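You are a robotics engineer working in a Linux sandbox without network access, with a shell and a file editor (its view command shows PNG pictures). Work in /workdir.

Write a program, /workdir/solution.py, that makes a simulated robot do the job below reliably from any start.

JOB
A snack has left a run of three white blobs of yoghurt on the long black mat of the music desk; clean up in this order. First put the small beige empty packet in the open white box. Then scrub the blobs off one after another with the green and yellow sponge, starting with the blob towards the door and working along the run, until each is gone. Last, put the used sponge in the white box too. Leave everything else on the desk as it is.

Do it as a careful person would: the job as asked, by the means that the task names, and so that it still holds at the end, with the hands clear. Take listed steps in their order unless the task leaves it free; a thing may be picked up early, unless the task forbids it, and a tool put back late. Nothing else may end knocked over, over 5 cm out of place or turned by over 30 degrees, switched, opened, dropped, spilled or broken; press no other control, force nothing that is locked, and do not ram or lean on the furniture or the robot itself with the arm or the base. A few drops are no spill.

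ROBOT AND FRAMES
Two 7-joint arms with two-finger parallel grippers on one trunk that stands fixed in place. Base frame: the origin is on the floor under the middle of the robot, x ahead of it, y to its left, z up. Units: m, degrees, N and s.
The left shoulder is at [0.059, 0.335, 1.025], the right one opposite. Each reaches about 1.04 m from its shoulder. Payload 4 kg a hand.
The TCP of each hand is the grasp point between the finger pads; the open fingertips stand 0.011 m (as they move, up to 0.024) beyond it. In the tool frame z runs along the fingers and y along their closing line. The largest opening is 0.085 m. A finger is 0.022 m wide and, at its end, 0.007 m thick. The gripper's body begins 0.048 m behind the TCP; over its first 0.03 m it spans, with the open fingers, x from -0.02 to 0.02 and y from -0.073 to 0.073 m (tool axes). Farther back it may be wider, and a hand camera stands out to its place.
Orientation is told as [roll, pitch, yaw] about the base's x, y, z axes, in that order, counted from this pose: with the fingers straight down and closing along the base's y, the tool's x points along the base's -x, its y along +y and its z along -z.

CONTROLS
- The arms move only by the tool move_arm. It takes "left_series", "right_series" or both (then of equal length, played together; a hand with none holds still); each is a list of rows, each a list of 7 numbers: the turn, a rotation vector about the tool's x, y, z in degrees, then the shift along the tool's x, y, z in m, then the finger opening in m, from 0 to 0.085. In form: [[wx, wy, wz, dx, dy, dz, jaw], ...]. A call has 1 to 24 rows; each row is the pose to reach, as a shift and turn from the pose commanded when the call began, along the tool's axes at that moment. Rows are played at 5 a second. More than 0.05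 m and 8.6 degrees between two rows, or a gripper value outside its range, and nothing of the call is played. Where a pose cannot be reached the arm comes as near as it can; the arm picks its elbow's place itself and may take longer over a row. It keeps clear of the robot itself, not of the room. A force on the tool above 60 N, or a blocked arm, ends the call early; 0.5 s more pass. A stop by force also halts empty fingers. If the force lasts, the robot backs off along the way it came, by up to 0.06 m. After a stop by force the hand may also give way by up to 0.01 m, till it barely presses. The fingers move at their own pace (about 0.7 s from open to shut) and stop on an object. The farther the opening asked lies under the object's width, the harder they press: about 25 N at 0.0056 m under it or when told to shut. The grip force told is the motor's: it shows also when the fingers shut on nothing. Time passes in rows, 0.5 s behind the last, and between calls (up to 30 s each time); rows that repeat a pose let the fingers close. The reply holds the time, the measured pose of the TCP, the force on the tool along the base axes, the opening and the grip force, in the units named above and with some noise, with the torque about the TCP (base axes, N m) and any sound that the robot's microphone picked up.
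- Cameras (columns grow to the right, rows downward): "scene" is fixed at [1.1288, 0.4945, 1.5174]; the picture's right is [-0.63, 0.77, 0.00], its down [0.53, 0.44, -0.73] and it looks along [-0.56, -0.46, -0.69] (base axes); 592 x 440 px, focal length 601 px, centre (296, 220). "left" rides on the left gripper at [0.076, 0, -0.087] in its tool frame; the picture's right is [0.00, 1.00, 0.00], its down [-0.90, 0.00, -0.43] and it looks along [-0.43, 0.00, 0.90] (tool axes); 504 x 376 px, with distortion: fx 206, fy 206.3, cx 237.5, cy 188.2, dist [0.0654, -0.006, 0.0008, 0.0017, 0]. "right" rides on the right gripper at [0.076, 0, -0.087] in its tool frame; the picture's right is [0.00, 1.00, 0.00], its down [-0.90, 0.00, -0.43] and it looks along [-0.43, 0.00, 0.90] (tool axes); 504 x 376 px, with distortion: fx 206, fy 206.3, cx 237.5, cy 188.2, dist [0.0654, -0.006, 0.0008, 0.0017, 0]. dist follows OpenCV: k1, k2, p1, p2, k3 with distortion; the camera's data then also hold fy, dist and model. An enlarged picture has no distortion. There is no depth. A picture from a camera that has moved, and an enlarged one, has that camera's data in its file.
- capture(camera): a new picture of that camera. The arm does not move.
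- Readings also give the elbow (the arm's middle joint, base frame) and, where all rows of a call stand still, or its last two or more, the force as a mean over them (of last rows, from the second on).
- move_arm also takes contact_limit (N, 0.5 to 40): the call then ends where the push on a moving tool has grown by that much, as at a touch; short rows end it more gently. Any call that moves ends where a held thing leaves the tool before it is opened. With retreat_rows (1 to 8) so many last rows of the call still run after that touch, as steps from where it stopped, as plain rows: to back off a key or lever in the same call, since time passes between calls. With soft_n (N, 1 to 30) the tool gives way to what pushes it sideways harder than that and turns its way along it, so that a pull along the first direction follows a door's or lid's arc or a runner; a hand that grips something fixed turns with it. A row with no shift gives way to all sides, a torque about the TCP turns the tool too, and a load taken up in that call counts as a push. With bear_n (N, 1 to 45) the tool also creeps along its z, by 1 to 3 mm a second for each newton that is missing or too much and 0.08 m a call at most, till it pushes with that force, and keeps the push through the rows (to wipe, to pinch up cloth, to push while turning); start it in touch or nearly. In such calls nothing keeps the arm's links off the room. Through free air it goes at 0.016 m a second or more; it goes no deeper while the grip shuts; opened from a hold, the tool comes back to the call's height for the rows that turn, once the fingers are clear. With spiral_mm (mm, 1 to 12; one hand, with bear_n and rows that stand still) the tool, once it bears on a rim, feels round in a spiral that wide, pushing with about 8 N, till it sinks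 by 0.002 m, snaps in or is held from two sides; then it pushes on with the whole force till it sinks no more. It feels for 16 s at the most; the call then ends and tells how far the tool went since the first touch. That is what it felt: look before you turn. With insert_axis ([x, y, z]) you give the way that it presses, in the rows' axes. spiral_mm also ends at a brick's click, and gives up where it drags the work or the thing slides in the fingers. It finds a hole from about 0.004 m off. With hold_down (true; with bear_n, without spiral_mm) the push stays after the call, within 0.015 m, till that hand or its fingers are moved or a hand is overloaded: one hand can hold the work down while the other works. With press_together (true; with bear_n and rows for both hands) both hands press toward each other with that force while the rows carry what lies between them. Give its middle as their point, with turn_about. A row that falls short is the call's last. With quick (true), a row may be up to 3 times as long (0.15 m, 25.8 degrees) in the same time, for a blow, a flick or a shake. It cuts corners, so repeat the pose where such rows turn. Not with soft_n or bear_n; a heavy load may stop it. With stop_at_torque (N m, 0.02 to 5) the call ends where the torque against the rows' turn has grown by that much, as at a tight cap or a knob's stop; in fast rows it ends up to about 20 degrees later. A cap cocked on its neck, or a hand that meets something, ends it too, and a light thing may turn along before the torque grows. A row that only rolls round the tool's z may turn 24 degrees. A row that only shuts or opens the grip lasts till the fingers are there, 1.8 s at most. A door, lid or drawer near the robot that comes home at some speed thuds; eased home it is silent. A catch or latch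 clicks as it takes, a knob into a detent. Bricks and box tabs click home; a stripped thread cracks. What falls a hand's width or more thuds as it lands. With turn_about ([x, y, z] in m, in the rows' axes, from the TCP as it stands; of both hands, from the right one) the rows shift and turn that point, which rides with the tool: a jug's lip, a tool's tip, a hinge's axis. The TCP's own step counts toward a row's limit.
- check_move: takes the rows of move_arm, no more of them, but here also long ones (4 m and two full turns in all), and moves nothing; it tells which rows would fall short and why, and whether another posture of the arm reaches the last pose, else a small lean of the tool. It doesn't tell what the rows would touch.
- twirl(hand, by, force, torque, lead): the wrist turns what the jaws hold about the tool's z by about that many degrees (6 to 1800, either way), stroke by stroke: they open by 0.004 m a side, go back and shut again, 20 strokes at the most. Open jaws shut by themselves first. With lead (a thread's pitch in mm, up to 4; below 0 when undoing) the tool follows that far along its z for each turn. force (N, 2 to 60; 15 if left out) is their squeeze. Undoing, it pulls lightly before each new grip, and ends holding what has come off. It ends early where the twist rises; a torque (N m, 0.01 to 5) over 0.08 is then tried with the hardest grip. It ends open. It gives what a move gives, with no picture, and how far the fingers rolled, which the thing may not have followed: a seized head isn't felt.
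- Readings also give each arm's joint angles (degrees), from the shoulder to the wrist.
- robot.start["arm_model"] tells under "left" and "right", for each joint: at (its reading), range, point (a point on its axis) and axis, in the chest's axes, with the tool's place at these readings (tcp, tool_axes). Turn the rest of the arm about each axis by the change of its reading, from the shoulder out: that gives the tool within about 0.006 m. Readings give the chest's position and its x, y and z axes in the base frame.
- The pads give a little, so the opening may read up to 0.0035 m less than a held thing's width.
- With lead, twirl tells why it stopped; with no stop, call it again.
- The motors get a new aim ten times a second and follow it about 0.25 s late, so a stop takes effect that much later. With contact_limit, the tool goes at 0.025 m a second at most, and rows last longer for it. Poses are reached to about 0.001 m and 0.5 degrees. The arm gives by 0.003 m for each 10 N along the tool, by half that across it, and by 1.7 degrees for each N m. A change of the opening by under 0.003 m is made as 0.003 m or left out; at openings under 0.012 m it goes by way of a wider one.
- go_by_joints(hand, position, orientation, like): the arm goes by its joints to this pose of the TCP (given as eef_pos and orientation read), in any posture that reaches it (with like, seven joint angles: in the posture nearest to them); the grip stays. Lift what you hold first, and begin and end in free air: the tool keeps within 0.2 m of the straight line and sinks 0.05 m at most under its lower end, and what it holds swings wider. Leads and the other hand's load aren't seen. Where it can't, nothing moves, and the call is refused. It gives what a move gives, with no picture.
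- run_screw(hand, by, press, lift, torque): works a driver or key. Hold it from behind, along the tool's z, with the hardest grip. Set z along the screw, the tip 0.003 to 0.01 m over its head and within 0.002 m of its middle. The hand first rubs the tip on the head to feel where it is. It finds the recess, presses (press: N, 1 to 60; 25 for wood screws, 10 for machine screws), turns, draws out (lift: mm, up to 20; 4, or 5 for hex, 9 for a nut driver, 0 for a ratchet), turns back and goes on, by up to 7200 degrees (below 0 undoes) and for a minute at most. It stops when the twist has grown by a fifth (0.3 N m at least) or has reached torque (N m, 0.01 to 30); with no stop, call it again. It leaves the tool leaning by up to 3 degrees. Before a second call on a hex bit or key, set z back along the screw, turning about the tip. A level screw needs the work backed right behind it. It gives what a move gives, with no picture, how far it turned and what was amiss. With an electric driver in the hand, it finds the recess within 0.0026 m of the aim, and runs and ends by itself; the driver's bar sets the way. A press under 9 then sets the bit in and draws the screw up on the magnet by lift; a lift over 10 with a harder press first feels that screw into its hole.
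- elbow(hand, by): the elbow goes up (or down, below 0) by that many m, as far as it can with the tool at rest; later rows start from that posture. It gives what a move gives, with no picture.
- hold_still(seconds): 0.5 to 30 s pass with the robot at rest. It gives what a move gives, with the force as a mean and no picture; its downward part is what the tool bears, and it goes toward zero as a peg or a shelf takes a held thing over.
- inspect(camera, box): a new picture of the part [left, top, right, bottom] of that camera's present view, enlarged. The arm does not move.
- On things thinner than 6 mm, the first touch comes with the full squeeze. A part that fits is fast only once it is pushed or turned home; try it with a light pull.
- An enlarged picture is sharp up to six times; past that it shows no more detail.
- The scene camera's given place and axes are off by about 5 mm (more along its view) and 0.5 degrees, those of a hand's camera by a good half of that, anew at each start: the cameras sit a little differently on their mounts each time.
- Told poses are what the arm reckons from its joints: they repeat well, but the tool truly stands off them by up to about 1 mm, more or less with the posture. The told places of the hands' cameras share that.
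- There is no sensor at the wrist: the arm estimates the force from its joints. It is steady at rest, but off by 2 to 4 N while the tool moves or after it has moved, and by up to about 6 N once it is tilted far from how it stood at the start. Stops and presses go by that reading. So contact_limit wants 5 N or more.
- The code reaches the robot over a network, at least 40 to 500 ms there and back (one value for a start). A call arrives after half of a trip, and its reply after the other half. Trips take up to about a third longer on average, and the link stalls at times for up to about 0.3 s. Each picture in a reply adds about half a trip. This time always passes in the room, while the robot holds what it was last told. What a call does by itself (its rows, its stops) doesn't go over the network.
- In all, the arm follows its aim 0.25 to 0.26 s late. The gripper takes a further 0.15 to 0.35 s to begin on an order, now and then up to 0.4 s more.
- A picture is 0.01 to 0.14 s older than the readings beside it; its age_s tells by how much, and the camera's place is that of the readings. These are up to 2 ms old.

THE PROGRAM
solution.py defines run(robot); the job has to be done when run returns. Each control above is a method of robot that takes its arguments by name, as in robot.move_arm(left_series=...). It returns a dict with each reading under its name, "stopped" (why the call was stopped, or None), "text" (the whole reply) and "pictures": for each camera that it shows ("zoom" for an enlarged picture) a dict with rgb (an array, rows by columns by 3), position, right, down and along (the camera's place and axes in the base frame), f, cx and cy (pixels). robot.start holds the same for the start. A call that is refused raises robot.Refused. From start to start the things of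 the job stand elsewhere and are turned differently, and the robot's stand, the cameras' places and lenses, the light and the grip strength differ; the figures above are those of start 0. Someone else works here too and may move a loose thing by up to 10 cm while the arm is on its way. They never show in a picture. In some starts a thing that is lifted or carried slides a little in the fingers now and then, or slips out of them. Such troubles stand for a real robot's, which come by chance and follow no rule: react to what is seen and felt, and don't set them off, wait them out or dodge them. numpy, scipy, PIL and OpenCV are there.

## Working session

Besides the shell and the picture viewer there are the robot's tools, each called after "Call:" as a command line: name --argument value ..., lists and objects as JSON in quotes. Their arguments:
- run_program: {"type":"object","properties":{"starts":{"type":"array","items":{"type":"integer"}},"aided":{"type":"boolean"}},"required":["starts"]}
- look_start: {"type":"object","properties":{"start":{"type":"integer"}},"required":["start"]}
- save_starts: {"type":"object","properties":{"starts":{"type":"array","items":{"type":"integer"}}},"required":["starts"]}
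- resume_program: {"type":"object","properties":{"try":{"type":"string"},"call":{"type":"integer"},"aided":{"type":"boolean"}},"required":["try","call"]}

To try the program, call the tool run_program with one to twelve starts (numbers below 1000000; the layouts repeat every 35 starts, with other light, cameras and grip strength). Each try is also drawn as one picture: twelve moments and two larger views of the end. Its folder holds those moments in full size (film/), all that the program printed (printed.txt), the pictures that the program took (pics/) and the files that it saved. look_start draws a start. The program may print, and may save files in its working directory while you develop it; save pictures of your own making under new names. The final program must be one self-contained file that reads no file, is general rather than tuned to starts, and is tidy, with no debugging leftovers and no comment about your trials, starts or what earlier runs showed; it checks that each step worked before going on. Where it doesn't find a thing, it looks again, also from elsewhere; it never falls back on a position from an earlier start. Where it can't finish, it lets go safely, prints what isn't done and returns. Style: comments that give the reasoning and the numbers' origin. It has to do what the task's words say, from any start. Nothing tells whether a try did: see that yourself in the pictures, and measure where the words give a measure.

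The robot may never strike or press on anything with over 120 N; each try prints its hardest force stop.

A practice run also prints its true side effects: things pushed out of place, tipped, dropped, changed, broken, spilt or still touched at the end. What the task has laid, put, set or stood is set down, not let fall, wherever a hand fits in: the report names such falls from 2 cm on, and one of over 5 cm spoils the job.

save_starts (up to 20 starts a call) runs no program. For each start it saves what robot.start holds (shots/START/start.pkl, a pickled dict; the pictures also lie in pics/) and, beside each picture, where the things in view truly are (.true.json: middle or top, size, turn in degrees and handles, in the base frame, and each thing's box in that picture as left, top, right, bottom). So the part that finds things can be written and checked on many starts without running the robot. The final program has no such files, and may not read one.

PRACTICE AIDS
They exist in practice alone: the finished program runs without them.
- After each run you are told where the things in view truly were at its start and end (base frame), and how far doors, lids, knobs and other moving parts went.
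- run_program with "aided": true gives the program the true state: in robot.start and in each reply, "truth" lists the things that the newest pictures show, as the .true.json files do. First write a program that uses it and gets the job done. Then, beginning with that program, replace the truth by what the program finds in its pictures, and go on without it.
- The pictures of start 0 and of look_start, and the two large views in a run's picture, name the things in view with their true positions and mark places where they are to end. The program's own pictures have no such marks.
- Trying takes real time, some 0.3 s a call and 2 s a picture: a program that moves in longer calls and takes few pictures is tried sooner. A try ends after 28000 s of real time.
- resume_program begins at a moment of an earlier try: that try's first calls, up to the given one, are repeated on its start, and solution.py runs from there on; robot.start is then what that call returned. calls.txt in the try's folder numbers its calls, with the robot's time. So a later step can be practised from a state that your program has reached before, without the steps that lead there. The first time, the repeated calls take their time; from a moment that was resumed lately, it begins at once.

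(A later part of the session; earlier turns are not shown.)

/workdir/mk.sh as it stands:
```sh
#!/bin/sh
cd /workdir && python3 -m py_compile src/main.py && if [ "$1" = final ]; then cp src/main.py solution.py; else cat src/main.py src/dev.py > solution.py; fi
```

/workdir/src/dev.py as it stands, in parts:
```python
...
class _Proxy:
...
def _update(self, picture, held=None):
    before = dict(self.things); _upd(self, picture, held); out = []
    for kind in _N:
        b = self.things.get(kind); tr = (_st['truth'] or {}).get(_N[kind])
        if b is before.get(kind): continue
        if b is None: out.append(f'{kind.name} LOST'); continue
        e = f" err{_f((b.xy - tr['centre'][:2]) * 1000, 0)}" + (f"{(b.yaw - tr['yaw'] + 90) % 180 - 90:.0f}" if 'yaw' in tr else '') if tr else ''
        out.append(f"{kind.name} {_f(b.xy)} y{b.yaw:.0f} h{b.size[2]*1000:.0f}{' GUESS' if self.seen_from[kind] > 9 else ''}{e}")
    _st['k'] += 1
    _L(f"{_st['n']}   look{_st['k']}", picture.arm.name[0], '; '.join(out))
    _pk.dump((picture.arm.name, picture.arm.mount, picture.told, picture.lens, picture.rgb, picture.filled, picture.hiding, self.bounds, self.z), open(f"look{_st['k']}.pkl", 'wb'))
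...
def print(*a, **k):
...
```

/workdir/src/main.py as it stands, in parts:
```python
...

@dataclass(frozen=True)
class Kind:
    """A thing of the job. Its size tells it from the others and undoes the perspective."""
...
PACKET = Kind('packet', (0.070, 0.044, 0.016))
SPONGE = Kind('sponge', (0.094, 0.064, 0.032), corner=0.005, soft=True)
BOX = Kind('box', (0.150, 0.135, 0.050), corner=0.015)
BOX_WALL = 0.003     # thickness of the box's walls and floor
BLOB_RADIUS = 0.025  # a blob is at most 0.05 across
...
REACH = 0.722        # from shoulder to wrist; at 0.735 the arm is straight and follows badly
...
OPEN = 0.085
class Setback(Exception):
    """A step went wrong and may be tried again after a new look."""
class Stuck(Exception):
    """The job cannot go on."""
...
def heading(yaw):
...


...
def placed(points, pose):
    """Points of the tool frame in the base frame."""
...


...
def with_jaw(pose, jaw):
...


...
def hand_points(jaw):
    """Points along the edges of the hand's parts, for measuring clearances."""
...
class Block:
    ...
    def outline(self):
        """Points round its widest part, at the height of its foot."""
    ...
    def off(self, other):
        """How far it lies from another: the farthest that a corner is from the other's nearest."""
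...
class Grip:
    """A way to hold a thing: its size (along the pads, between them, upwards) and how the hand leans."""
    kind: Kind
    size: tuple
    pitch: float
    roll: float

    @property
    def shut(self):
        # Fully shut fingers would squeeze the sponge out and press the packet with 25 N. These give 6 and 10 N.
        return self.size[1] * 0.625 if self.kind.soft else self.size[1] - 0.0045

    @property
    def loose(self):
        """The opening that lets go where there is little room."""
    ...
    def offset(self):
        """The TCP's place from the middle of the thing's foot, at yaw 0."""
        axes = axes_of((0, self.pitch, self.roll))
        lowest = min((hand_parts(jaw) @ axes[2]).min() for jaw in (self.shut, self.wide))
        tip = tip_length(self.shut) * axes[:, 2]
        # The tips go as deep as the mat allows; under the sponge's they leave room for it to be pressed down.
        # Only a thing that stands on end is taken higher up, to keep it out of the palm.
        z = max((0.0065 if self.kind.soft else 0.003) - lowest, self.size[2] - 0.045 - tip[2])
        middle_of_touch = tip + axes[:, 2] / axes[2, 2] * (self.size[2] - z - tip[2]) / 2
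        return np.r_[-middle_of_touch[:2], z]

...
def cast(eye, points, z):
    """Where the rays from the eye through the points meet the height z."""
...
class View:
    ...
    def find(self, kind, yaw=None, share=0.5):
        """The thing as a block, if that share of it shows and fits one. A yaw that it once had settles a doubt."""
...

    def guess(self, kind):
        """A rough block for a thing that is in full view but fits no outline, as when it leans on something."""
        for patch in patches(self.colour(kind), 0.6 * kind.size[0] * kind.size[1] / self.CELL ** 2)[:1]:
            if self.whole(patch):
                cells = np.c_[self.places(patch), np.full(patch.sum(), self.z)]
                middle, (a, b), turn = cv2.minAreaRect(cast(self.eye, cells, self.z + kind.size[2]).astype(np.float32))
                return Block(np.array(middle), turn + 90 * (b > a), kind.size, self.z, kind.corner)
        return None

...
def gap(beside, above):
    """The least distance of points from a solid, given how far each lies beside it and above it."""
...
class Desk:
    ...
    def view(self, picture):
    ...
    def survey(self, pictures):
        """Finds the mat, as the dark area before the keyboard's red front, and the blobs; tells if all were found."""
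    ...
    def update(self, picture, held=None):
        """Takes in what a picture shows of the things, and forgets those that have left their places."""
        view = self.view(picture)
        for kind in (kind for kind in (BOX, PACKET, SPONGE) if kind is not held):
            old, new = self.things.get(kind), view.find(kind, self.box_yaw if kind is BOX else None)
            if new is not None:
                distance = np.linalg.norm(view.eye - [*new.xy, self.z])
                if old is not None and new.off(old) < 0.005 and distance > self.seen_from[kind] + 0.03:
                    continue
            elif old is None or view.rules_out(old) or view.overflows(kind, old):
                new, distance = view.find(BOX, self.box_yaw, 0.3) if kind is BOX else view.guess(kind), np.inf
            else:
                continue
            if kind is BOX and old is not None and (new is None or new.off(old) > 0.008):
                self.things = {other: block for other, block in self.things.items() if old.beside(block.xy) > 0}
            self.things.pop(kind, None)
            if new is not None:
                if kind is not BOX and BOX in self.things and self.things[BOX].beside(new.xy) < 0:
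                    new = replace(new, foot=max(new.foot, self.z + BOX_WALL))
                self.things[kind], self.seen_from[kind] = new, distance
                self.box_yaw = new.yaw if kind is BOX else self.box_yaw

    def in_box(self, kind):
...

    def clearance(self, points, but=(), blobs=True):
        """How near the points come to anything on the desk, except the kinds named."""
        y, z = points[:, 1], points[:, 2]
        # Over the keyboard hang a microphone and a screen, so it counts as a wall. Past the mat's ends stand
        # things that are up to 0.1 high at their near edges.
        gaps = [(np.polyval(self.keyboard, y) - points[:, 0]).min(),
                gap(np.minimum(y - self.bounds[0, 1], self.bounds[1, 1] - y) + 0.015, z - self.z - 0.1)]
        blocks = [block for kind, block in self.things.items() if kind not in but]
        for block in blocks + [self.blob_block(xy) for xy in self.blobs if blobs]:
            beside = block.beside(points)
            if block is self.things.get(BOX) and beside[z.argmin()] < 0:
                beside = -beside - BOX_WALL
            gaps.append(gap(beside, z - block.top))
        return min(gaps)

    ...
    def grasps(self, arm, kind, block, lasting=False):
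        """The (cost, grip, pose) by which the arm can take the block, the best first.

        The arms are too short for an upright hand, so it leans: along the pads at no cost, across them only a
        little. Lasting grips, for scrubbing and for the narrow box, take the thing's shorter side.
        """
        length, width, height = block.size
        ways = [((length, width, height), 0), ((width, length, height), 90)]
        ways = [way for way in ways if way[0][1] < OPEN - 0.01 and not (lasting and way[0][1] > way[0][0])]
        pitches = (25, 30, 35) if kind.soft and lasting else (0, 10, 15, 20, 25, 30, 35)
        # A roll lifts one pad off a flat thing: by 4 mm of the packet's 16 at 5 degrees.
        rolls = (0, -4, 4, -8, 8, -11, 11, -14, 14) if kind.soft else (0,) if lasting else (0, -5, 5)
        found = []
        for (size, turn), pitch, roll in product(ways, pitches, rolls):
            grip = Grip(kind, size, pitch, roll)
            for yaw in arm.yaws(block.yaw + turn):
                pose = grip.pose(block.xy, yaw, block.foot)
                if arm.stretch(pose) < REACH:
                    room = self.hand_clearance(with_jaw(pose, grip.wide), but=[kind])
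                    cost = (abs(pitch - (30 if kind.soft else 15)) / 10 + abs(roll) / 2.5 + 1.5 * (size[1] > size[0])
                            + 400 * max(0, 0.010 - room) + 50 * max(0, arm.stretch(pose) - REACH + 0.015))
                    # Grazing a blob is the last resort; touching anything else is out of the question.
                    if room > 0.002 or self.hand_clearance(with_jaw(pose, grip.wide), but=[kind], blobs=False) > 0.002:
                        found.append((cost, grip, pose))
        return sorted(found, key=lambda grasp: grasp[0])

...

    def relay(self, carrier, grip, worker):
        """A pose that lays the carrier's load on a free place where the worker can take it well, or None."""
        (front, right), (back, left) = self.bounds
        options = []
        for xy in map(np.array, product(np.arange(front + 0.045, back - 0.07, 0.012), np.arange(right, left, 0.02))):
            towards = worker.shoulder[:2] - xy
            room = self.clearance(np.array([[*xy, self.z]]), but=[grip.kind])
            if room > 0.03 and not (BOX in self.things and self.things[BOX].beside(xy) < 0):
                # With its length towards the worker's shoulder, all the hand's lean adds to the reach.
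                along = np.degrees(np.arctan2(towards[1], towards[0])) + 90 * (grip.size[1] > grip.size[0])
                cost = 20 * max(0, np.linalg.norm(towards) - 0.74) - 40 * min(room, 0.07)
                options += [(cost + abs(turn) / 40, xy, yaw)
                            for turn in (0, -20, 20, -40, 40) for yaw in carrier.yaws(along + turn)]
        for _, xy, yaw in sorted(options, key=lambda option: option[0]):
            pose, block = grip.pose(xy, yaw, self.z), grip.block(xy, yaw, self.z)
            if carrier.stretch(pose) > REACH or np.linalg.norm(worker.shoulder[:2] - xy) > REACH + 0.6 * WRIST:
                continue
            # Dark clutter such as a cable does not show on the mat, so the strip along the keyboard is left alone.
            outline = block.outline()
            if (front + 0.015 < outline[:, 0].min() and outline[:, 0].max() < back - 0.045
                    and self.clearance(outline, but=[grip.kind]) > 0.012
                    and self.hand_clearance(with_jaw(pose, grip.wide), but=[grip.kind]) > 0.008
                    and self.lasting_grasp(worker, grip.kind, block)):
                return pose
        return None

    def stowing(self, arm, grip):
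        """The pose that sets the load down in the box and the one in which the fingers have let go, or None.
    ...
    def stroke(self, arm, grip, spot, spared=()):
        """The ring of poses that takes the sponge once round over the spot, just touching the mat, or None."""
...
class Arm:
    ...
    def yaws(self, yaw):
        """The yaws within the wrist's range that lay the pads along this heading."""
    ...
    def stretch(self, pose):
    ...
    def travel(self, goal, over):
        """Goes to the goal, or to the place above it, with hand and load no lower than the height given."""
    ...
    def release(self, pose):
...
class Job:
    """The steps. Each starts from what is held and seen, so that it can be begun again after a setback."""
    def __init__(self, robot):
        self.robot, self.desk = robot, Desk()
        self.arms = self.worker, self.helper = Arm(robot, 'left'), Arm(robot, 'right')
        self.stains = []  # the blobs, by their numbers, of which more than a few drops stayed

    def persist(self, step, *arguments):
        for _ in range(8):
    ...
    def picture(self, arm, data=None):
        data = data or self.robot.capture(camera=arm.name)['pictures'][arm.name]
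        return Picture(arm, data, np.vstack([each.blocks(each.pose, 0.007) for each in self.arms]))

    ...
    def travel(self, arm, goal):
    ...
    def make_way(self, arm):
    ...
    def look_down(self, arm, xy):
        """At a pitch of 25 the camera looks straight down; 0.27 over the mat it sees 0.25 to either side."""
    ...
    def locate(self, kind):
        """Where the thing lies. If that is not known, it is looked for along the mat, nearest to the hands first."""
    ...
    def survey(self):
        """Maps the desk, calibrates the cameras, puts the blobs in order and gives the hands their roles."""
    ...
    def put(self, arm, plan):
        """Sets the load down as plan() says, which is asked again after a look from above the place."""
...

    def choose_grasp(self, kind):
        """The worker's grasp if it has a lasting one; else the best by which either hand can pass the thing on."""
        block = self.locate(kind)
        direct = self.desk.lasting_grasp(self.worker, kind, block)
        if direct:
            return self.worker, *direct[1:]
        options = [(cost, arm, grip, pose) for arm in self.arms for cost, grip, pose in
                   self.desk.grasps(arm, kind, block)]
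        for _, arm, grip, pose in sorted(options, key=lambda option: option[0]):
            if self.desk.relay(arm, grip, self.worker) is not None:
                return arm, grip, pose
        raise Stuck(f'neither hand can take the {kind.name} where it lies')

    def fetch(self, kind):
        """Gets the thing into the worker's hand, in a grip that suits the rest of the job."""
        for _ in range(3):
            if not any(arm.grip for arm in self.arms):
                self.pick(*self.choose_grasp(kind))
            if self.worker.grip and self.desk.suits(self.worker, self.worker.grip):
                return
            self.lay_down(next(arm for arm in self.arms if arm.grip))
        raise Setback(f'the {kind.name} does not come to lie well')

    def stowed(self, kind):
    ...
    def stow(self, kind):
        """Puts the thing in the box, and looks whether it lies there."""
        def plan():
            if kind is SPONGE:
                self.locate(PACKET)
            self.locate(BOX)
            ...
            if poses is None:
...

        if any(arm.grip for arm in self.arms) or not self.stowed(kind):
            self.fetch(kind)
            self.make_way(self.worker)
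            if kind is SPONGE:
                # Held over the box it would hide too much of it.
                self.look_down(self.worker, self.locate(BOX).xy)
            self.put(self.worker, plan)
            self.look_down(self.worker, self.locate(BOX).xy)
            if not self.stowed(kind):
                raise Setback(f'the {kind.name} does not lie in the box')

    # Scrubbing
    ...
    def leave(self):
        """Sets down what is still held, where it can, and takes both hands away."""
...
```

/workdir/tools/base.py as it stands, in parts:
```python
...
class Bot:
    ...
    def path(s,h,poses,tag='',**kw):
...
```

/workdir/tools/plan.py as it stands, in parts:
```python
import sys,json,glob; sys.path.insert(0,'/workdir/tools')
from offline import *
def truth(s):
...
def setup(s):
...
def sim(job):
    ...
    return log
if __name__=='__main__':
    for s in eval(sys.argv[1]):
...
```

```bash
cd /workdir && python3 - <<'E'
p='src/main.py'; s=open(p).read()
def rep(a,b,n=1):
    global s
    assert s.count(a)==n,(s.count(a),a)
    s=s.replace(a,b)
def between(a,b,new):
    global s
    assert s.count(a)==1 and s.count(b)==1,(s.count(a),s.count(b))
    s=s[:s.index(a)]+new+s[s.index(b):]
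rep('''    """A way to hold a thing: its size (along the pads, between them, upwards) and how the hand leans."""
    kind: Kind
    size: tuple
    pitch: float
    roll: float
''','''    """A way to hold a thing."""
    kind: Kind
    size: tuple     # the thing's: along the pads, between them, upwards
    pitch: float
    roll: float
    shift: float    # of the pads from the thing's middle, along them
''')
rep("return np.r_[-middle_of_touch[:2], z]","return np.r_[(self.shift, 0) - middle_of_touch[:2], z]")
between('''    def clearance(self, points, but=(), blobs=True):''','''    def relay(self, carrier, grip, worker):''','''    def clearance(self, points, but=()):
        """How near the points come to anything solid on the desk, except the kinds named."""
        y, z = points[:, 1], points[:, 2]
        # Over the keyboard hang a microphone and a screen, so it counts as a wall. Past the mat's ends stand
        # things that are up to 0.1 high at their near edges.
        gaps = [(np.polyval(self.keyboard, y) - points[:, 0]).min(),
                gap(np.minimum(y - self.bounds[0, 1], self.bounds[1, 1] - y) + 0.015, z - self.z - 0.1)]
        for kind, block in self.things.items():
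            if kind not in but:
                beside = block.beside(points)
                if kind is BOX and beside[z.argmin()] < 0:
                    beside = -beside - BOX_WALL
                gaps.append(gap(beside, z - block.top))
        return min(gaps)

    def hand_clearance(self, pose, but=()):
        return self.clearance(hand_at(pose), but)

    def dryness(self, points):
        """How far those of the points that are low enough to touch a blob stay from them; below 0 they may."""
        low = points[points[:, 2] < self.z + 0.012, :2]
        return np.linalg.norm(low[:, None] - np.reshape(self.blobs, (-1, 2)), axis=2).min(initial=1.0) - BLOB_RADIUS

    def grasps(self, arm, kind, block, lasting=False):
        """The (cost, grip, pose) by which the arm can take the block, the best first.

        The arms are too short for an upright hand, so it leans: along the pads at no cost, across them only a
        little. Lasting grips, for scrubbing and for the narrow box, take the thing's shorter side.
        """
        length, width, height = block.size
        ways = [((length, width, height), 0), ((width, length, height), 90)]
        ways = [way for way in ways if way[0][1] < OPEN - 0.01 and not (lasting and way[0][1] > way[0][0])]
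        pitches = (25, 30, 35) if kind.soft and lasting else (0, 10, 15, 20, 25, 30, 35)
        # A roll lifts one pad off a flat thing: by 4 mm of the packet's 16 at 5 degrees.
        rolls = (0, -4, 4, -8, 8, -11, 11, -14, 14) if kind.soft else (0,) if lasting else (0, -5, 5)
        # Both things weigh a few grams, so they can be carried by one end where the middle is hard to get at.
        shifts = ((0,) if lasting else (0, -0.2, 0.2)) if kind.soft else (0, -0.18, 0.18, -0.36, 0.36)
        found = []
        for (size, turn), pitch, roll, shift in product(ways, pitches, rolls, shifts):
            grip = Grip(kind, size, pitch, roll, shift * size[0])
            for yaw in arm.yaws(block.yaw + turn):
                pose = grip.pose(block.xy, yaw, block.foot)
                if arm.stretch(pose) > REACH:
                    continue
                hand = hand_at(with_jaw(pose, grip.wide))
                room = self.clearance(hand, but=[kind])
                if room > 0.002:
                    # Fingers that close through a blob would carry some of it off.
                    wet = max(0, 0.005 - self.dryness(np.vstack([hand, hand_at(pose)])))
                    cost = (abs(pitch - (30 if kind.soft else 15)) / 10 + abs(roll) / 2.5 + 6 * abs(shift) + 300 * wet
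                            + 1.5 * (size[1] > size[0]) + 400 * max(0, 0.010 - room)
                            + 50 * max(0, arm.stretch(pose) - REACH + 0.015))
                    found.append((cost, grip, pose))
        return sorted(found, key=lambda grasp: grasp[0])

    def suits(self, worker, grip):
        """Whether the worker can do the rest of the job with this grip."""
        if grip.size[1] > grip.size[0]:
            return False
        if grip.kind is PACKET:
            return not grip.shift or BOX in self.things and self.stowing(worker, grip) is not None
        return not grip.shift and all(self.stroke(worker, grip, blob) is not None for blob in self.blobs)

    def lasting_grasp(self, worker, kind, block):
        return next((grasp for grasp in self.grasps(worker, kind, block, True) if self.suits(worker, grasp[1])), None)

''')
rep('''            room = self.clearance(np.array([[*xy, self.z]]), but=[grip.kind])
''','''            middle = np.array([[*xy, self.z]])
            room = min(self.clearance(middle, but=[grip.kind]), self.dryness(middle))
''')
rep('''            outline = block.outline()
            if (front + 0.015 < outline[:, 0].min() and outline[:, 0].max() < back - 0.045
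                    and self.clearance(outline, but=[grip.kind]) > 0.012
                    and self.hand_clearance(with_jaw(pose, grip.wide), but=[grip.kind]) > 0.008
                    and self.lasting_grasp(worker, grip.kind, block)):
                return pose
''','''            outline, hand = block.outline(), hand_at(with_jaw(pose, grip.wide))
            if (front + 0.015 < outline[:, 0].min() and outline[:, 0].max() < back - 0.045
                    and min(self.clearance(outline, but=[grip.kind]), self.dryness(outline)) > 0.012
                    and min(self.clearance(hand, but=[grip.kind]), self.dryness(hand)) > 0.008):
                grasp = self.lasting_grasp(worker, grip.kind, block)
                if grasp and not grasp[1].shift:
                    return pose
''')
rep(", blobs=False","",3)
rep('''@dataclass(frozen=True)
class Block:''','''def hand_at(pose):
    return placed(hand_points(round(pose[6], 4)), pose)


@dataclass(frozen=True)
class Block:''')
between('''    def choose_grasp(self, kind):''','''    def fetch(self, kind):''','''    def choose_grasp(self, kind):
        """The best grasp: a lasting one of the worker's, or at a cost one by which either hand passes the thing on."""
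        desk, block = self.desk, self.locate(kind)
        direct = desk.lasting_grasp(self.worker, kind, block)
        options = [(cost + 4, arm, grip, pose) for arm in self.arms for cost, grip, pose in desk.grasps(arm, kind, block)]
        for cost, arm, grip, pose in sorted(options, key=lambda option: option[0]):
            if direct and direct[0] <= cost:
                break
            if desk.relay(arm, grip, self.worker) is not None:
                return arm, grip, pose
        if direct:
            return self.worker, *direct[1:]
        raise Stuck(f'neither hand can take the {kind.name} where it lies')

''')
open(p,'w').write(s)
E
time python3 tools/plan.py "range(35)" | cut -c1-230
```

```text
0 [0. 0.] 0.9s r:p y-167 p20 r0 w44 | -> [0.68 0.12] y-200 | l:p y160 p15 r0 w44 | box y232 dp0 dr10 off30 | l:s y90 p35 r0 w64 | s160/0/14 | s160/0/14 | s160/0/14 | box y232 dp-10 dr0 off33
1 [0. 0.] 0.5s l:p y105 p35 r0 w44 | box y188 dp-5 dr10 off30 | l:s y90 p35 r0 w64 | s160/0/14 | s160/0/14 | s160/0/14 | box y188 dp-10 dr0 off33
2 [ 0.05 -0.05] 0.9s r:p y-109 p15 r0 w44 | -> [ 0.8  -0.17] y-214 | l:p y146 p35 r0 w44 | box y129 dp-5 dr10 off30 | l:s y90 p35 r-11 w64 | s150/0/14 | s160/0/14 | s160/0/14 | box y129 dp-5 dr0 off33
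3 [-0.05  0.05] 0.9s r:p y-127 p35 r0 w44 | -> [ 0.71 -0.07] y-212 | l:p y148 p15 r0 w44 | box y126 dp0 dr10 off30 | l:s y90 p30 r0 w64 | s160/0/14 | s160/0/14 | s160/0/14 | box y126 dp-10 dr0 off33
4 [0.05 0.  ] 0.8s r:p y-180 p15 r0 w70 | -> [0.73 0.1 ] y-130 | l:p y140 p15 r0 w44 | box y168 dp0 dr10 off30 | l:s y90 p30 r-11 w64 | s160/0/14 | s160/0/14 | s160/0/14 | box y168 dp0 dr0 off33
5 [0.05 0.05] 0.8s r:p y-172 p15 r0 w44 | -> [ 0.73 -0.21] y-219 | l:p y141 p30 r0 w44 | box y232 dp-5 dr10 off30 | l:s y90 p30 r-8 w64 | s160/0/14 | s160/0/14 | s160/0/14 | box y232 dp-5 dr0 off33
6 [0. 0.] 0.9s r:p y-137 p15 r0 w44 | -> [0.68 0.12] y-180 | l:p y180 p15 r0 w44 | box y257 dp0 dr10 off30 | l:s y90 p35 r0 w64 | s160/0/14 | s160/0/14 | s160/0/14 | box y257 dp-10 dr0 off33
7 [0.   0.05] 0.8s r:p y-180 p15 r0 w70 | -> [0.68 0.17] y-125 | l:p y145 p15 r0 w44 | box y174 dp0 dr10 off30 | l:s y90 p30 r0 w64 | s160/0/14 | s160/0/14 | s160/0/14 | box y174 dp-10 dr0 off33
8 [ 0.05 -0.05] 0.7s r:p y-195 p15 r0 w70 | -> [0.73 0.07] y-112 | l:p y158 p15 r0 w44 | box y224 dp0 dr10 off30 | l:s y90 p35 r-11 w64 | s150/0/14 | s160/0/14 | s160/0/14 | box y224 dp-5 dr0 off33
9 [-0.05  0.05] 0.7s l:p y183 p20 r0 w44 | box y119 dp0 dr10 off30 | l:s y90 p30 r0 w64 | s160/0/14 | s160/0/14 | s160/0/14 | box y119 dp-10 dr0 off33
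10 [0.05 0.  ] 0.8s r:p y-165 p15 r0 w44 | -> [0.73 0.1 ] y-160 | l:p y200 p15 r0 w44 | box y101 dp0 dr-10 off30 | l:s y90 p30 r-11 w64 | s160/0/14 | s160/0/14 | s160/0/14 | box y101 dp-15 dr0 off27
11 [0. 0.] 0.9s r:p y-156 p25 r0 w44 | -> [0.69 0.1 ] y-161 | l:p y199 p20 r0 w44 | box y90 dp0 dr10 off30 | l:s y90 p35 r0 w64 | s160/0/14 | s160/0/14 | s160/0/14 | box y90 dp-10 dr-5 off33
12 [0. 0.] 0.5s l:p y129 p35 r0 w44 | box y245 dp-5 dr10 off30 | l:s y90 p35 r0 w64 | s160/0/14 | s160/0/14 | s160/0/14 | box y245 dp-10 dr0 off33
13 [0.05 0.  ] 0.8s r:p y-171 p15 r0 w44 | -> [0.73 0.1 ] y-160 | l:p y200 p15 r0 w44 | box y125 dp0 dr10 off30 | l:s y90 p30 r-11 w64 | s160/0/14 | s160/0/14 | s160/0/14 | box y125 dp0 dr0 off33
14 [0.05 0.  ] 0.7s r:p y-191 p30 r0 w70 | -> [0.73 0.12] y-108 | l:p y162 p15 r0 w44 | box y159 dp0 dr10 off30 | l:s y90 p30 r-11 w64 | s160/0/14 | s160/0/14 | s160/0/14 | box y159 dp0 dr0 off33
15 [0. 0.] 1.0s r:p y-173 p15 r0 w44 | -> [0.68 0.1 ] y-181 | l:p y179 p15 r0 w44 | box y143 dp0 dr10 off30 | l:s y90 p35 r0 w64 | s160/0/14 | s160/0/14 | s160/0/14 | box y143 dp-10 dr0 off33
16 [0.   0.05] 0.5s l:p y180 p35 r0 w44 | box y254 dp-5 dr10 off30 | l:s y90 p30 r0 w64 | s160/0/14 | s160/0/14 | s160/0/14 | box y254 dp-10 dr0 off33
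17 [0. 0.] 0.9s r:p y-156 p15 r0 w44 | -> [0.68 0.12] y-180 | l:p y180 p15 r0 w44 | box y95 dp0 dr10 off30 | l:s y90 p35 r0 w64 | s160/0/14 | s160/0/14 | s160/0/14 | box y95 dp-10 dr-5 off33
18 [0. 0.] 0.9s r:p y-173 p15 r0 w44 | -> [ 0.75 -0.1 ] y-212 | l:p y148 p20 r0 w44 | box y85 dp0 dr10 off30 | l:s y90 p35 r0 w64 | s160/0/14 | s160/0/14 | s160/0/14 | box y85 dp-10 dr-5 off33
19 [0.   0.05] 0.8s r:p y-114 p15 r0 w44 | -> [0.68 0.17] y-155 | l:p y205 p15 r0 w44 | box y235 dp0 dr10 off30 | l:s y90 p30 r0 w64 | s160/0/14 | s160/0/14 | s160/0/14 | box y235 dp-10 dr0 off33
20 [0.   0.05] 0.6s l:p y177 p35 r0 w44 | box y180 dp-5 dr10 off30 | l:s y90 p30 r0 w64 | s160/0/14 | s160/0/14 | s160/0/14 | box y180 dp-5 dr10 off24 STACK
21 [0. 0.] 0.8s r:p y-164 p20 r0 w44 | -> [0.68 0.1 ] y-161 | l:p y199 p20 r0 w44 | box y119 dp0 dr10 off30 | l:s y90 p35 r0 w64 | s160/0/14 | s160/0/14 | s160/0/14 | box y119 dp-10 dr0 off33
22 [0. 0.] 0.9s r:p y-108 p15 r0 w44 | -> [0.69 0.1 ] y-181 | l:p y179 p15 r0 w44 | box y135 dp0 dr10 off30 | l:s y90 p35 r0 w64 | s160/0/14 | s160/0/14 | s160/0/14 | box y135 dp-10 dr0 off33
23 [ 0.05 -0.05] 0.7s r:p y-184 p20 r0 w44 | -> [0.74 0.05] y-163 | l:p y197 p20 r0 w44 | box y143 dp0 dr10 off30 | l:s y90 p35 r-11 w64 | s150/0/14 | s160/0/14 | s160/0/14 | box y143 dp-5 dr0 off33
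24 [ 0.05 -0.05] 0.8s r:p y-154 p15 r0 w44 | -> [0.73 0.07] y-182 | l:p y178 p15 r0 w44 | box y145 dp0 dr10 off30 | l:s y90 p35 r-11 w64 | s150/0/14 | s160/0/14 | s160/0/14 | box y145 dp-5 dr0 off33
25 [-0.05  0.05] 0.9s r:p y-129 p35 r0 w44 | -> [0.63 0.17] y-197 | l:p y163 p15 r0 w44 | box y198 dp0 dr10 off30 | l:s y90 p30 r0 w64 | s160/0/14 | s160/0/14 | s160/0/14 | box y198 dp-10 dr0 off33
26 [0. 0.] 2.4s r:p y-172 p20 r0 w70 | -> [0.69 0.1 ] y-91 | l:p y179 p15 r0 w44 | box y181 dp0 dr10 off30 | l:s y90 p35 r0 w64 | s160/0/14 | s160/0/14 | s160/0/14 | box y181 dp-10 dr0 off33
27 [ 0.05 -0.05] 1.2s r:p y-195 p25 r0 w70 | -> [ 0.8  -0.15] y-123 | l:p y147 p35 r0 w44 | box y116 dp-5 dr10 off30 | l:s y90 p35 r-11 w64 | s150/0/14 | s160/0/14 | s160/0/14 | box y116 dp-5 dr0 off33
28 [0.05 0.  ] 0.7s r:p y-127 p20 r0 w44 | -> [0.73 0.12] y-178 | l:p y182 p15 r0 w44 | box y195 dp0 dr10 off30 | l:s y90 p30 r-11 w64 | s160/0/14 | s160/0/14 | s160/0/14 | box y195 dp0 dr0 off33
29 [0. 0.] 0.8s r:p y-129 p15 r0 w44 | -> [0.68 0.12] y-180 | l:p y180 p15 r0 w44 | box y93 dp0 dr10 off30 | l:s y90 p35 r0 w64 | s160/0/14 | s160/0/14 | s160/0/14 | box y93 dp-10 dr0 off33
30 [0.   0.05] 0.5s l:p y136 p20 r0 w44 | box y99 dp0 dr10 off30 | l:s y90 p30 r0 w64 | s160/0/14 | s160/0/14 | s160/0/14 | box y99 dp-10 dr0 off33
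31 [0. 0.] 1.4s r:p y-184 p30 r0 w70 | -> [0.69 0.1 ] y-91 | l:p y179 p10 r0 w44 | box y184 dp0 dr10 off30 | l:s y90 p35 r0 w64 | s160/0/14 | s160/0/14 | s160/0/14 | box y184 dp-10 dr0 off33
32 [0. 0.] 0.9s r:p y-91 p15 r0 w44 | -> [0.68 0.12] y-180 | l:p y180 p15 r0 w44 | box y162 dp0 dr10 off30 | l:s y90 p35 r0 w64 | s160/0/14 | s160/0/14 | s160/0/14 | box y162 dp-5 dr-10 off33
33 [0. 0.] 0.8s r:p y-133 p15 r0 w44 | -> [0.68 0.12] y-179 | l:p y181 p15 r0 w44 | box y96 dp0 dr10 off30 | l:s y90 p35 r0 w64 | s160/0/14 | s160/0/14 | s160/0/14 | box y96 dp-10 dr0 off33
34 [0.   0.05] 0.5s l:p y189 p30 r0 w44 | box y222 dp-5 dr10 off30 | l:s y90 p30 r0 w64 | s160/0/14 | s160/0/14 | s160/0/14 | box y222 dp-10 dr0 off33
real	0m30.194s
user	0m30.213s
sys	0m0.096s
```

```bash
cd /workdir && cat > tools/mc.py <<'E'
import sys; sys.path.insert(0,'/workdir/tools')
from plan import *
from multiprocessing import Pool
def overlap(a,b): return min(a.beside(b.outline()).min(), b.beside(a.outline()).min())
def one(arg):
    mode,seed=arg; rng=np.random.default_rng(seed); s=seed%35
    job,d=setup(s); desk=job.desk; T=desk.things
    kind={'move':PACKET,'slip':PACKET,'sponge':SPONGE,'box':BOX,'sslip':SPONGE}[mode]
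    for _ in range(500):
        old=T[kind]
        if mode=='slip':
            xy=old.xy+(np.array([.68,.12])+d-old.xy)*rng.uniform(0,1.4)+rng.normal(0,.012,2); yaw=rng.uniform(0,180)
        elif mode=='sslip':
            xy=np.array([rng.uniform(.66,.77),rng.uniform(-.17,.2)])+d; yaw=rng.uniform(0,180)
        else:
            xy=old.xy+rng.uniform(.04,.1)*heading(rng.uniform(0,360)); yaw=old.yaw+rng.normal(0,8)
        b=replace(old,xy=xy,yaw=yaw%180); o=b.outline()
        if xy[0]<desk.bounds[0,0]+.01 or o[:,0].max()>desk.bounds[1,0] or o[:,1].min()<desk.bounds[0,1]-.01 or o[:,1].max()>desk.bounds[1,1]+.02: continue
        tag='flat'; ok=True
        for k,t in T.items():
            if k is kind or overlap(t,b)>0: continue
            if mode!='slip' or t.beside(xy)<0 and k is BOX: ok=False
            elif t.beside(xy)<0: tag='on'; b=replace(b,foot=t.top)
            else:
                tag='lean'+k.name
                # a leaning packet reaches at most a few mm over the edge
                while overlap(t,b)<(-.012 if k is SPONGE else -.001):
                    u=b.xy-t.xy; b=replace(b,xy=b.xy+.002*u/np.linalg.norm(u))
        if ok: break
    else: return None
    T[kind]=b; t=time.time(); log=sim(job)
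    return mode,seed,tag,(b.xy-d).round(3),round(b.yaw),round(time.time()-t,1),log
if __name__=='__main__':
    mode=sys.argv[1]
    with Pool(2) as P: R=[r for r in P.map(one,[(mode,i) for i in range(int(sys.argv[2]))]) if r]
    import collections
    print(mode,len(R),collections.Counter(r[2] for r in R),'maxt',max(r[5] for r in R),'stack',sum('STACK' in r[6][-1] for r in R))
    for r in R:
        if 'STUCK' in r[6][-1]: print(*r[1:6],r[6][-1][:70],'after',len(r[6])-1)
E
time python3 tools/mc.py move 210; time python3 tools/mc.py slip 280
```

```text
move 210 Counter({'flat': 210}) maxt 2.3 stack 6
136 flat [ 0.831 -0.059] 89 0.1 STUCK neither hand can take the packet where it lies after 0
176 flat [ 0.82  -0.069] 101 0.1 STUCK neither hand can take the packet where it lies after 0
slip 280 Counter({'flat': 181, 'leansponge': 48, 'leanbox': 42, 'on': 9}) maxt 3.4 stack 8
real	1m30.499s
user	2m56.000s
sys	0m0.351s

real	1m43.252s
user	3m24.003s
sys	0m0.384s
```

```bash
cd /workdir && time python3 tools/mc.py sponge 140; python3 tools/mc.py box 140; python3 tools/mc.py sslip 140
```

```text
sponge 140 Counter({'flat': 140}) maxt 40.7 stack 2
5 flat [ 0.796 -0.073] 88 0.7 STUCK neither hand can take the sponge where it lies after 4
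8 flat [ 0.825 -0.054] 88 0.6 STUCK neither hand can take the sponge where it lies after 4
10 flat [0.791 0.104] 84 0.6 STUCK neither hand can take the sponge where it lies after 4
12 flat [ 0.817 -0.008] 96 0.3 STUCK neither hand can take the sponge where it lies after 2
13 flat [0.814 0.036] 93 0.6 STUCK neither hand can take the sponge where it lies after 4
17 flat [0.813 0.087] 86 0.7 STUCK neither hand can take the sponge where it lies after 4
19 flat [ 0.823 -0.019] 93 0.7 STUCK neither hand can take the sponge where it lies after 4
25 flat [0.815 0.01 ] 86 0.8 STUCK neither hand can take the sponge where it lies after 4
28 flat [0.805 0.023] 97 0.6 STUCK neither hand can take the sponge where it lies after 4
50 flat [ 0.809 -0.065] 95 0.7 STUCK neither hand can take the sponge where it lies after 4
58 flat [ 0.808 -0.03 ] 73 0.6 STUCK neither hand can take the sponge where it lies after 4
67 flat [0.81  0.056] 89 0.7 STUCK neither hand can take the sponge where it lies after 4
68 flat [ 0.805 -0.046] 96 0.7 STUCK neither hand can take the sponge where it lies after 4
78 flat [ 0.821 -0.023] 87 0.6 STUCK neither hand can take the sponge where it lies after 4
79 flat [0.801 0.032] 90 0.5 STUCK neither hand can take the sponge where it lies after 2
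83 flat [0.822 0.026] 90 0.6 STUCK neither hand can take the sponge where it lies after 4
86 flat [0.8   0.079] 95 0.3 STUCK neither hand can take the sponge where it lies after 2
91 flat [ 0.813 -0.02 ] 80 0.6 STUCK neither hand can take the sponge where it lies after 4
92 flat [0.807 0.011] 88 0.8 STUCK neither hand can take the sponge where it lies after 4
98 flat [ 0.822 -0.068] 94 0.6 STUCK neither hand can take the sponge where it lies after 4
109 flat [ 0.804 -0.051] 90 0.6 STUCK neither hand can take the sponge where it lies after 4
114 flat [0.817 0.075] 83 0.5 STUCK neither hand can take the sponge where it lies after 2
116 flat [ 0.801 -0.025] 98 0.7 STUCK neither hand can take the sponge where it lies after 4
117 flat [0.816 0.087] 79 0.3 STUCK neither hand can take the sponge where it lies after 2
122 flat [0.805 0.09 ] 90 0.7 STUCK neither hand can take the sponge where it lies after 4
126 flat [ 0.803 -0.004] 85 0.6 STUCK neither hand can take the sponge where it lies after 4
136 flat [0.808 0.03 ] 101 1.4 STUCK neither hand can take the sponge where it lies after 4
box 140 Counter({'flat': 140}) maxt 5.1 stack 6
sslip 140 Counter({'flat': 140}) maxt 1.7 stack 2
98 flat [0.764 0.145] 13 0.6 STUCK neither hand can take the sponge where it lies after 4
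124 flat [0.746 0.121] 174 0.6 STUCK neither hand can take the sponge where it lies after 4
real	1m23.030s
user	2m33.481s
sys	0m0.215s
```

```bash
cd /workdir && python3 - <<'E'
p='src/main.py'; s=open(p).read()
def rep(a,b,n=1):
    global s
    assert s.count(a)==n,(s.count(a),a)
    s=s.replace(a,b)
rep('''    def guess(self, kind):''','''    def guess(self, kind, foot):''')
rep('''cast(self.eye, cells, self.z + kind.size[2]).astype(np.float32))
                return Block(np.array(middle), turn + 90 * (b > a), kind.size, self.z, kind.corner)''','''cast(self.eye, cells, foot + kind.size[2]).astype(np.float32))
                return Block(np.array(middle), turn + 90 * (b > a), kind.size, foot, kind.corner)''')
rep('''                new, distance = view.find(BOX, self.box_yaw, 0.3) if kind is BOX else view.guess(kind), np.inf
''','''                new = view.find(BOX, self.box_yaw, 0.3) if kind is BOX else view.guess(kind, self.z)
                distance = np.inf
''')
rep('''                if kind is not BOX and BOX in self.things and self.things[BOX].beside(new.xy) < 0:
                    new = replace(new, foot=max(new.foot, self.z + BOX_WALL))
                self.things[kind], self.seen_from[kind] = new, distance
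                self.box_yaw = new.yaw if kind is BOX else self.box_yaw
''','''                self.things[kind], self.seen_from[kind] = self.supported(view, kind, new), distance
                self.box_yaw = new.yaw if kind is BOX else self.box_yaw

    def supported(self, view, kind, block):
        """The block, which was seen as if on the mat, on what truly bears it: the mat, the box's floor or the sponge."""
        box, sponge = self.things.get(BOX), self.things.get(SPONGE)
        if sponge is not None and kind is PACKET and sponge.beside(block.outline()).min() < -0.005:
            perched = view.guess(kind, sponge.top)
            if perched is not None and sponge.beside(perched.xy) < 0:
                return perched
        return replace(block, foot=self.z + BOX_WALL) if box is not None and box.beside(block.xy) < 0 else block
''')
rep('''        if any(arm.grip for arm in self.arms) or not self.stowed(kind):
            self.fetch(kind)
            self.make_way(self.worker)
            if kind is SPONGE:
                # Held over the box it would hide too much of it.
                self.look_down(self.worker, self.locate(BOX).xy)
            self.put(self.worker, plan)
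            self.look_down(self.worker, self.locate(BOX).xy)
            if not self.stowed(kind):
                raise Setback(f'the {kind.name} does not lie in the box')
''','''        if not any(arm.grip for arm in self.arms) and self.stowed(kind):
            # It has fallen in. If the hand fits round it, there is one attempt to set it down properly.
            if kind in self.retaken or not self.desk.lasting_grasp(self.worker, kind, self.desk.things[kind]):
                return
            self.retaken.add(kind)
        self.fetch(kind)
        self.make_way(self.worker)
        if kind is SPONGE:
            # Held over the box, it would hide too much of it.
            self.look_down(self.worker, self.locate(BOX).xy)
        self.put(self.worker, plan)
        self.look_down(self.worker, self.locate(BOX).xy)
        if not self.stowed(kind):
            raise Setback(f'the {kind.name} does not lie in the box')
''')
rep('''        self.stains = []  # the blobs, by their numbers, of which more than a few drops stayed
''','''        self.stains = []      # the blobs, by their numbers, of which more than a few drops stayed
        self.retaken = set()  # the kinds that were taken up again from the box
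''')
rep('''        data = data or self.robot.capture(camera=arm.name)['pictures'][arm.name]
''','''        if data is None:
            data = self.robot.capture(camera=arm.name)['pictures'][arm.name]
''')
open(p,'w').write(s)
p='src/dev.py'; s=open(p).read()
rep('''h{b.size[2]*1000:.0f}{''','''h{b.size[2]*1000:.0f} f{(b.foot-self.z)*1000:.0f}{''')
rep('''[:2]) * 1000, 0)}" +''','''[:2]) * 1000, 0)}z{(tr['centre'][2]-self.z)*1000:.0f} " +''')
open(p,'w').write(s)
E
cat > src/exp2.py <<'E'

def run(robot):
    job = Job(_Proxy(robot)); job.survey(); d = job.desk
    k = int(1000 * d.things[PACKET].xy.sum()) % 3
    tests = [[(SPONGE, 0, 0, 140), (SPONGE, 0, 0.058, 100), (SPONGE, -0.005, -0.056, 170), (BOX, 0, 0, 150)],
             [(SPONGE, -0.042, 0, 175), (SPONGE, 0.0, 0.055, 180), (SPONGE, -0.01, -0.035, 120), (BOX, 0.01, -0.02, 170)],
             [(SPONGE, -0.02, 0.062, 130), (BOX, 0, -0.092, 140), (SPONGE, -0.038, 0.01, 110), (BOX, 0, -0.055, 180)]][k]
    print('set', k)
    try:
        for kind, dx, dy, yaw in tests:
            job.persist(job.fetch, PACKET)
            w = job.worker; job.make_way(w)
            job.travel(w, w.grip.pose(d.things[kind].xy + (dx, dy), yaw, d.z))
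            w.release(with_jaw(w.aim, w.grip.wide))
            print('DROP', kind.name, dx, dy, yaw)
            job.robot.hold_still(seconds=0.5)
            data = job.robot.capture(camera='scene')['pictures']['scene']
            job.locate(PACKET)
            if kind is not BOX or not job.stowed(PACKET):
                job.persist(job.fetch, PACKET)
                job.persist(job.lay_down, job.worker)
        job.persist(job.stow, PACKET)
    except Stuck as e:
        print('STUCK', e)
    job.leave()
E
python3 -m py_compile src/main.py && cat src/main.py src/dev.py src/exp2.py > solution.py; python3 - <<'E'
import sys; sys.path.insert(0,'/workdir/tools')
from plan import *
for s in (0,1,2,3,5,9,11,12,16,20,30): print(s,int(1000*sum(truth(s)['empty packet']['centre'][:2]))%3,end='; ')
E
```

```text
0 1; 1 1; 2 1; 3 2; 5 0; 9 1; 11 2; 12 2; 16 1; 20 1; 30 0; 
```

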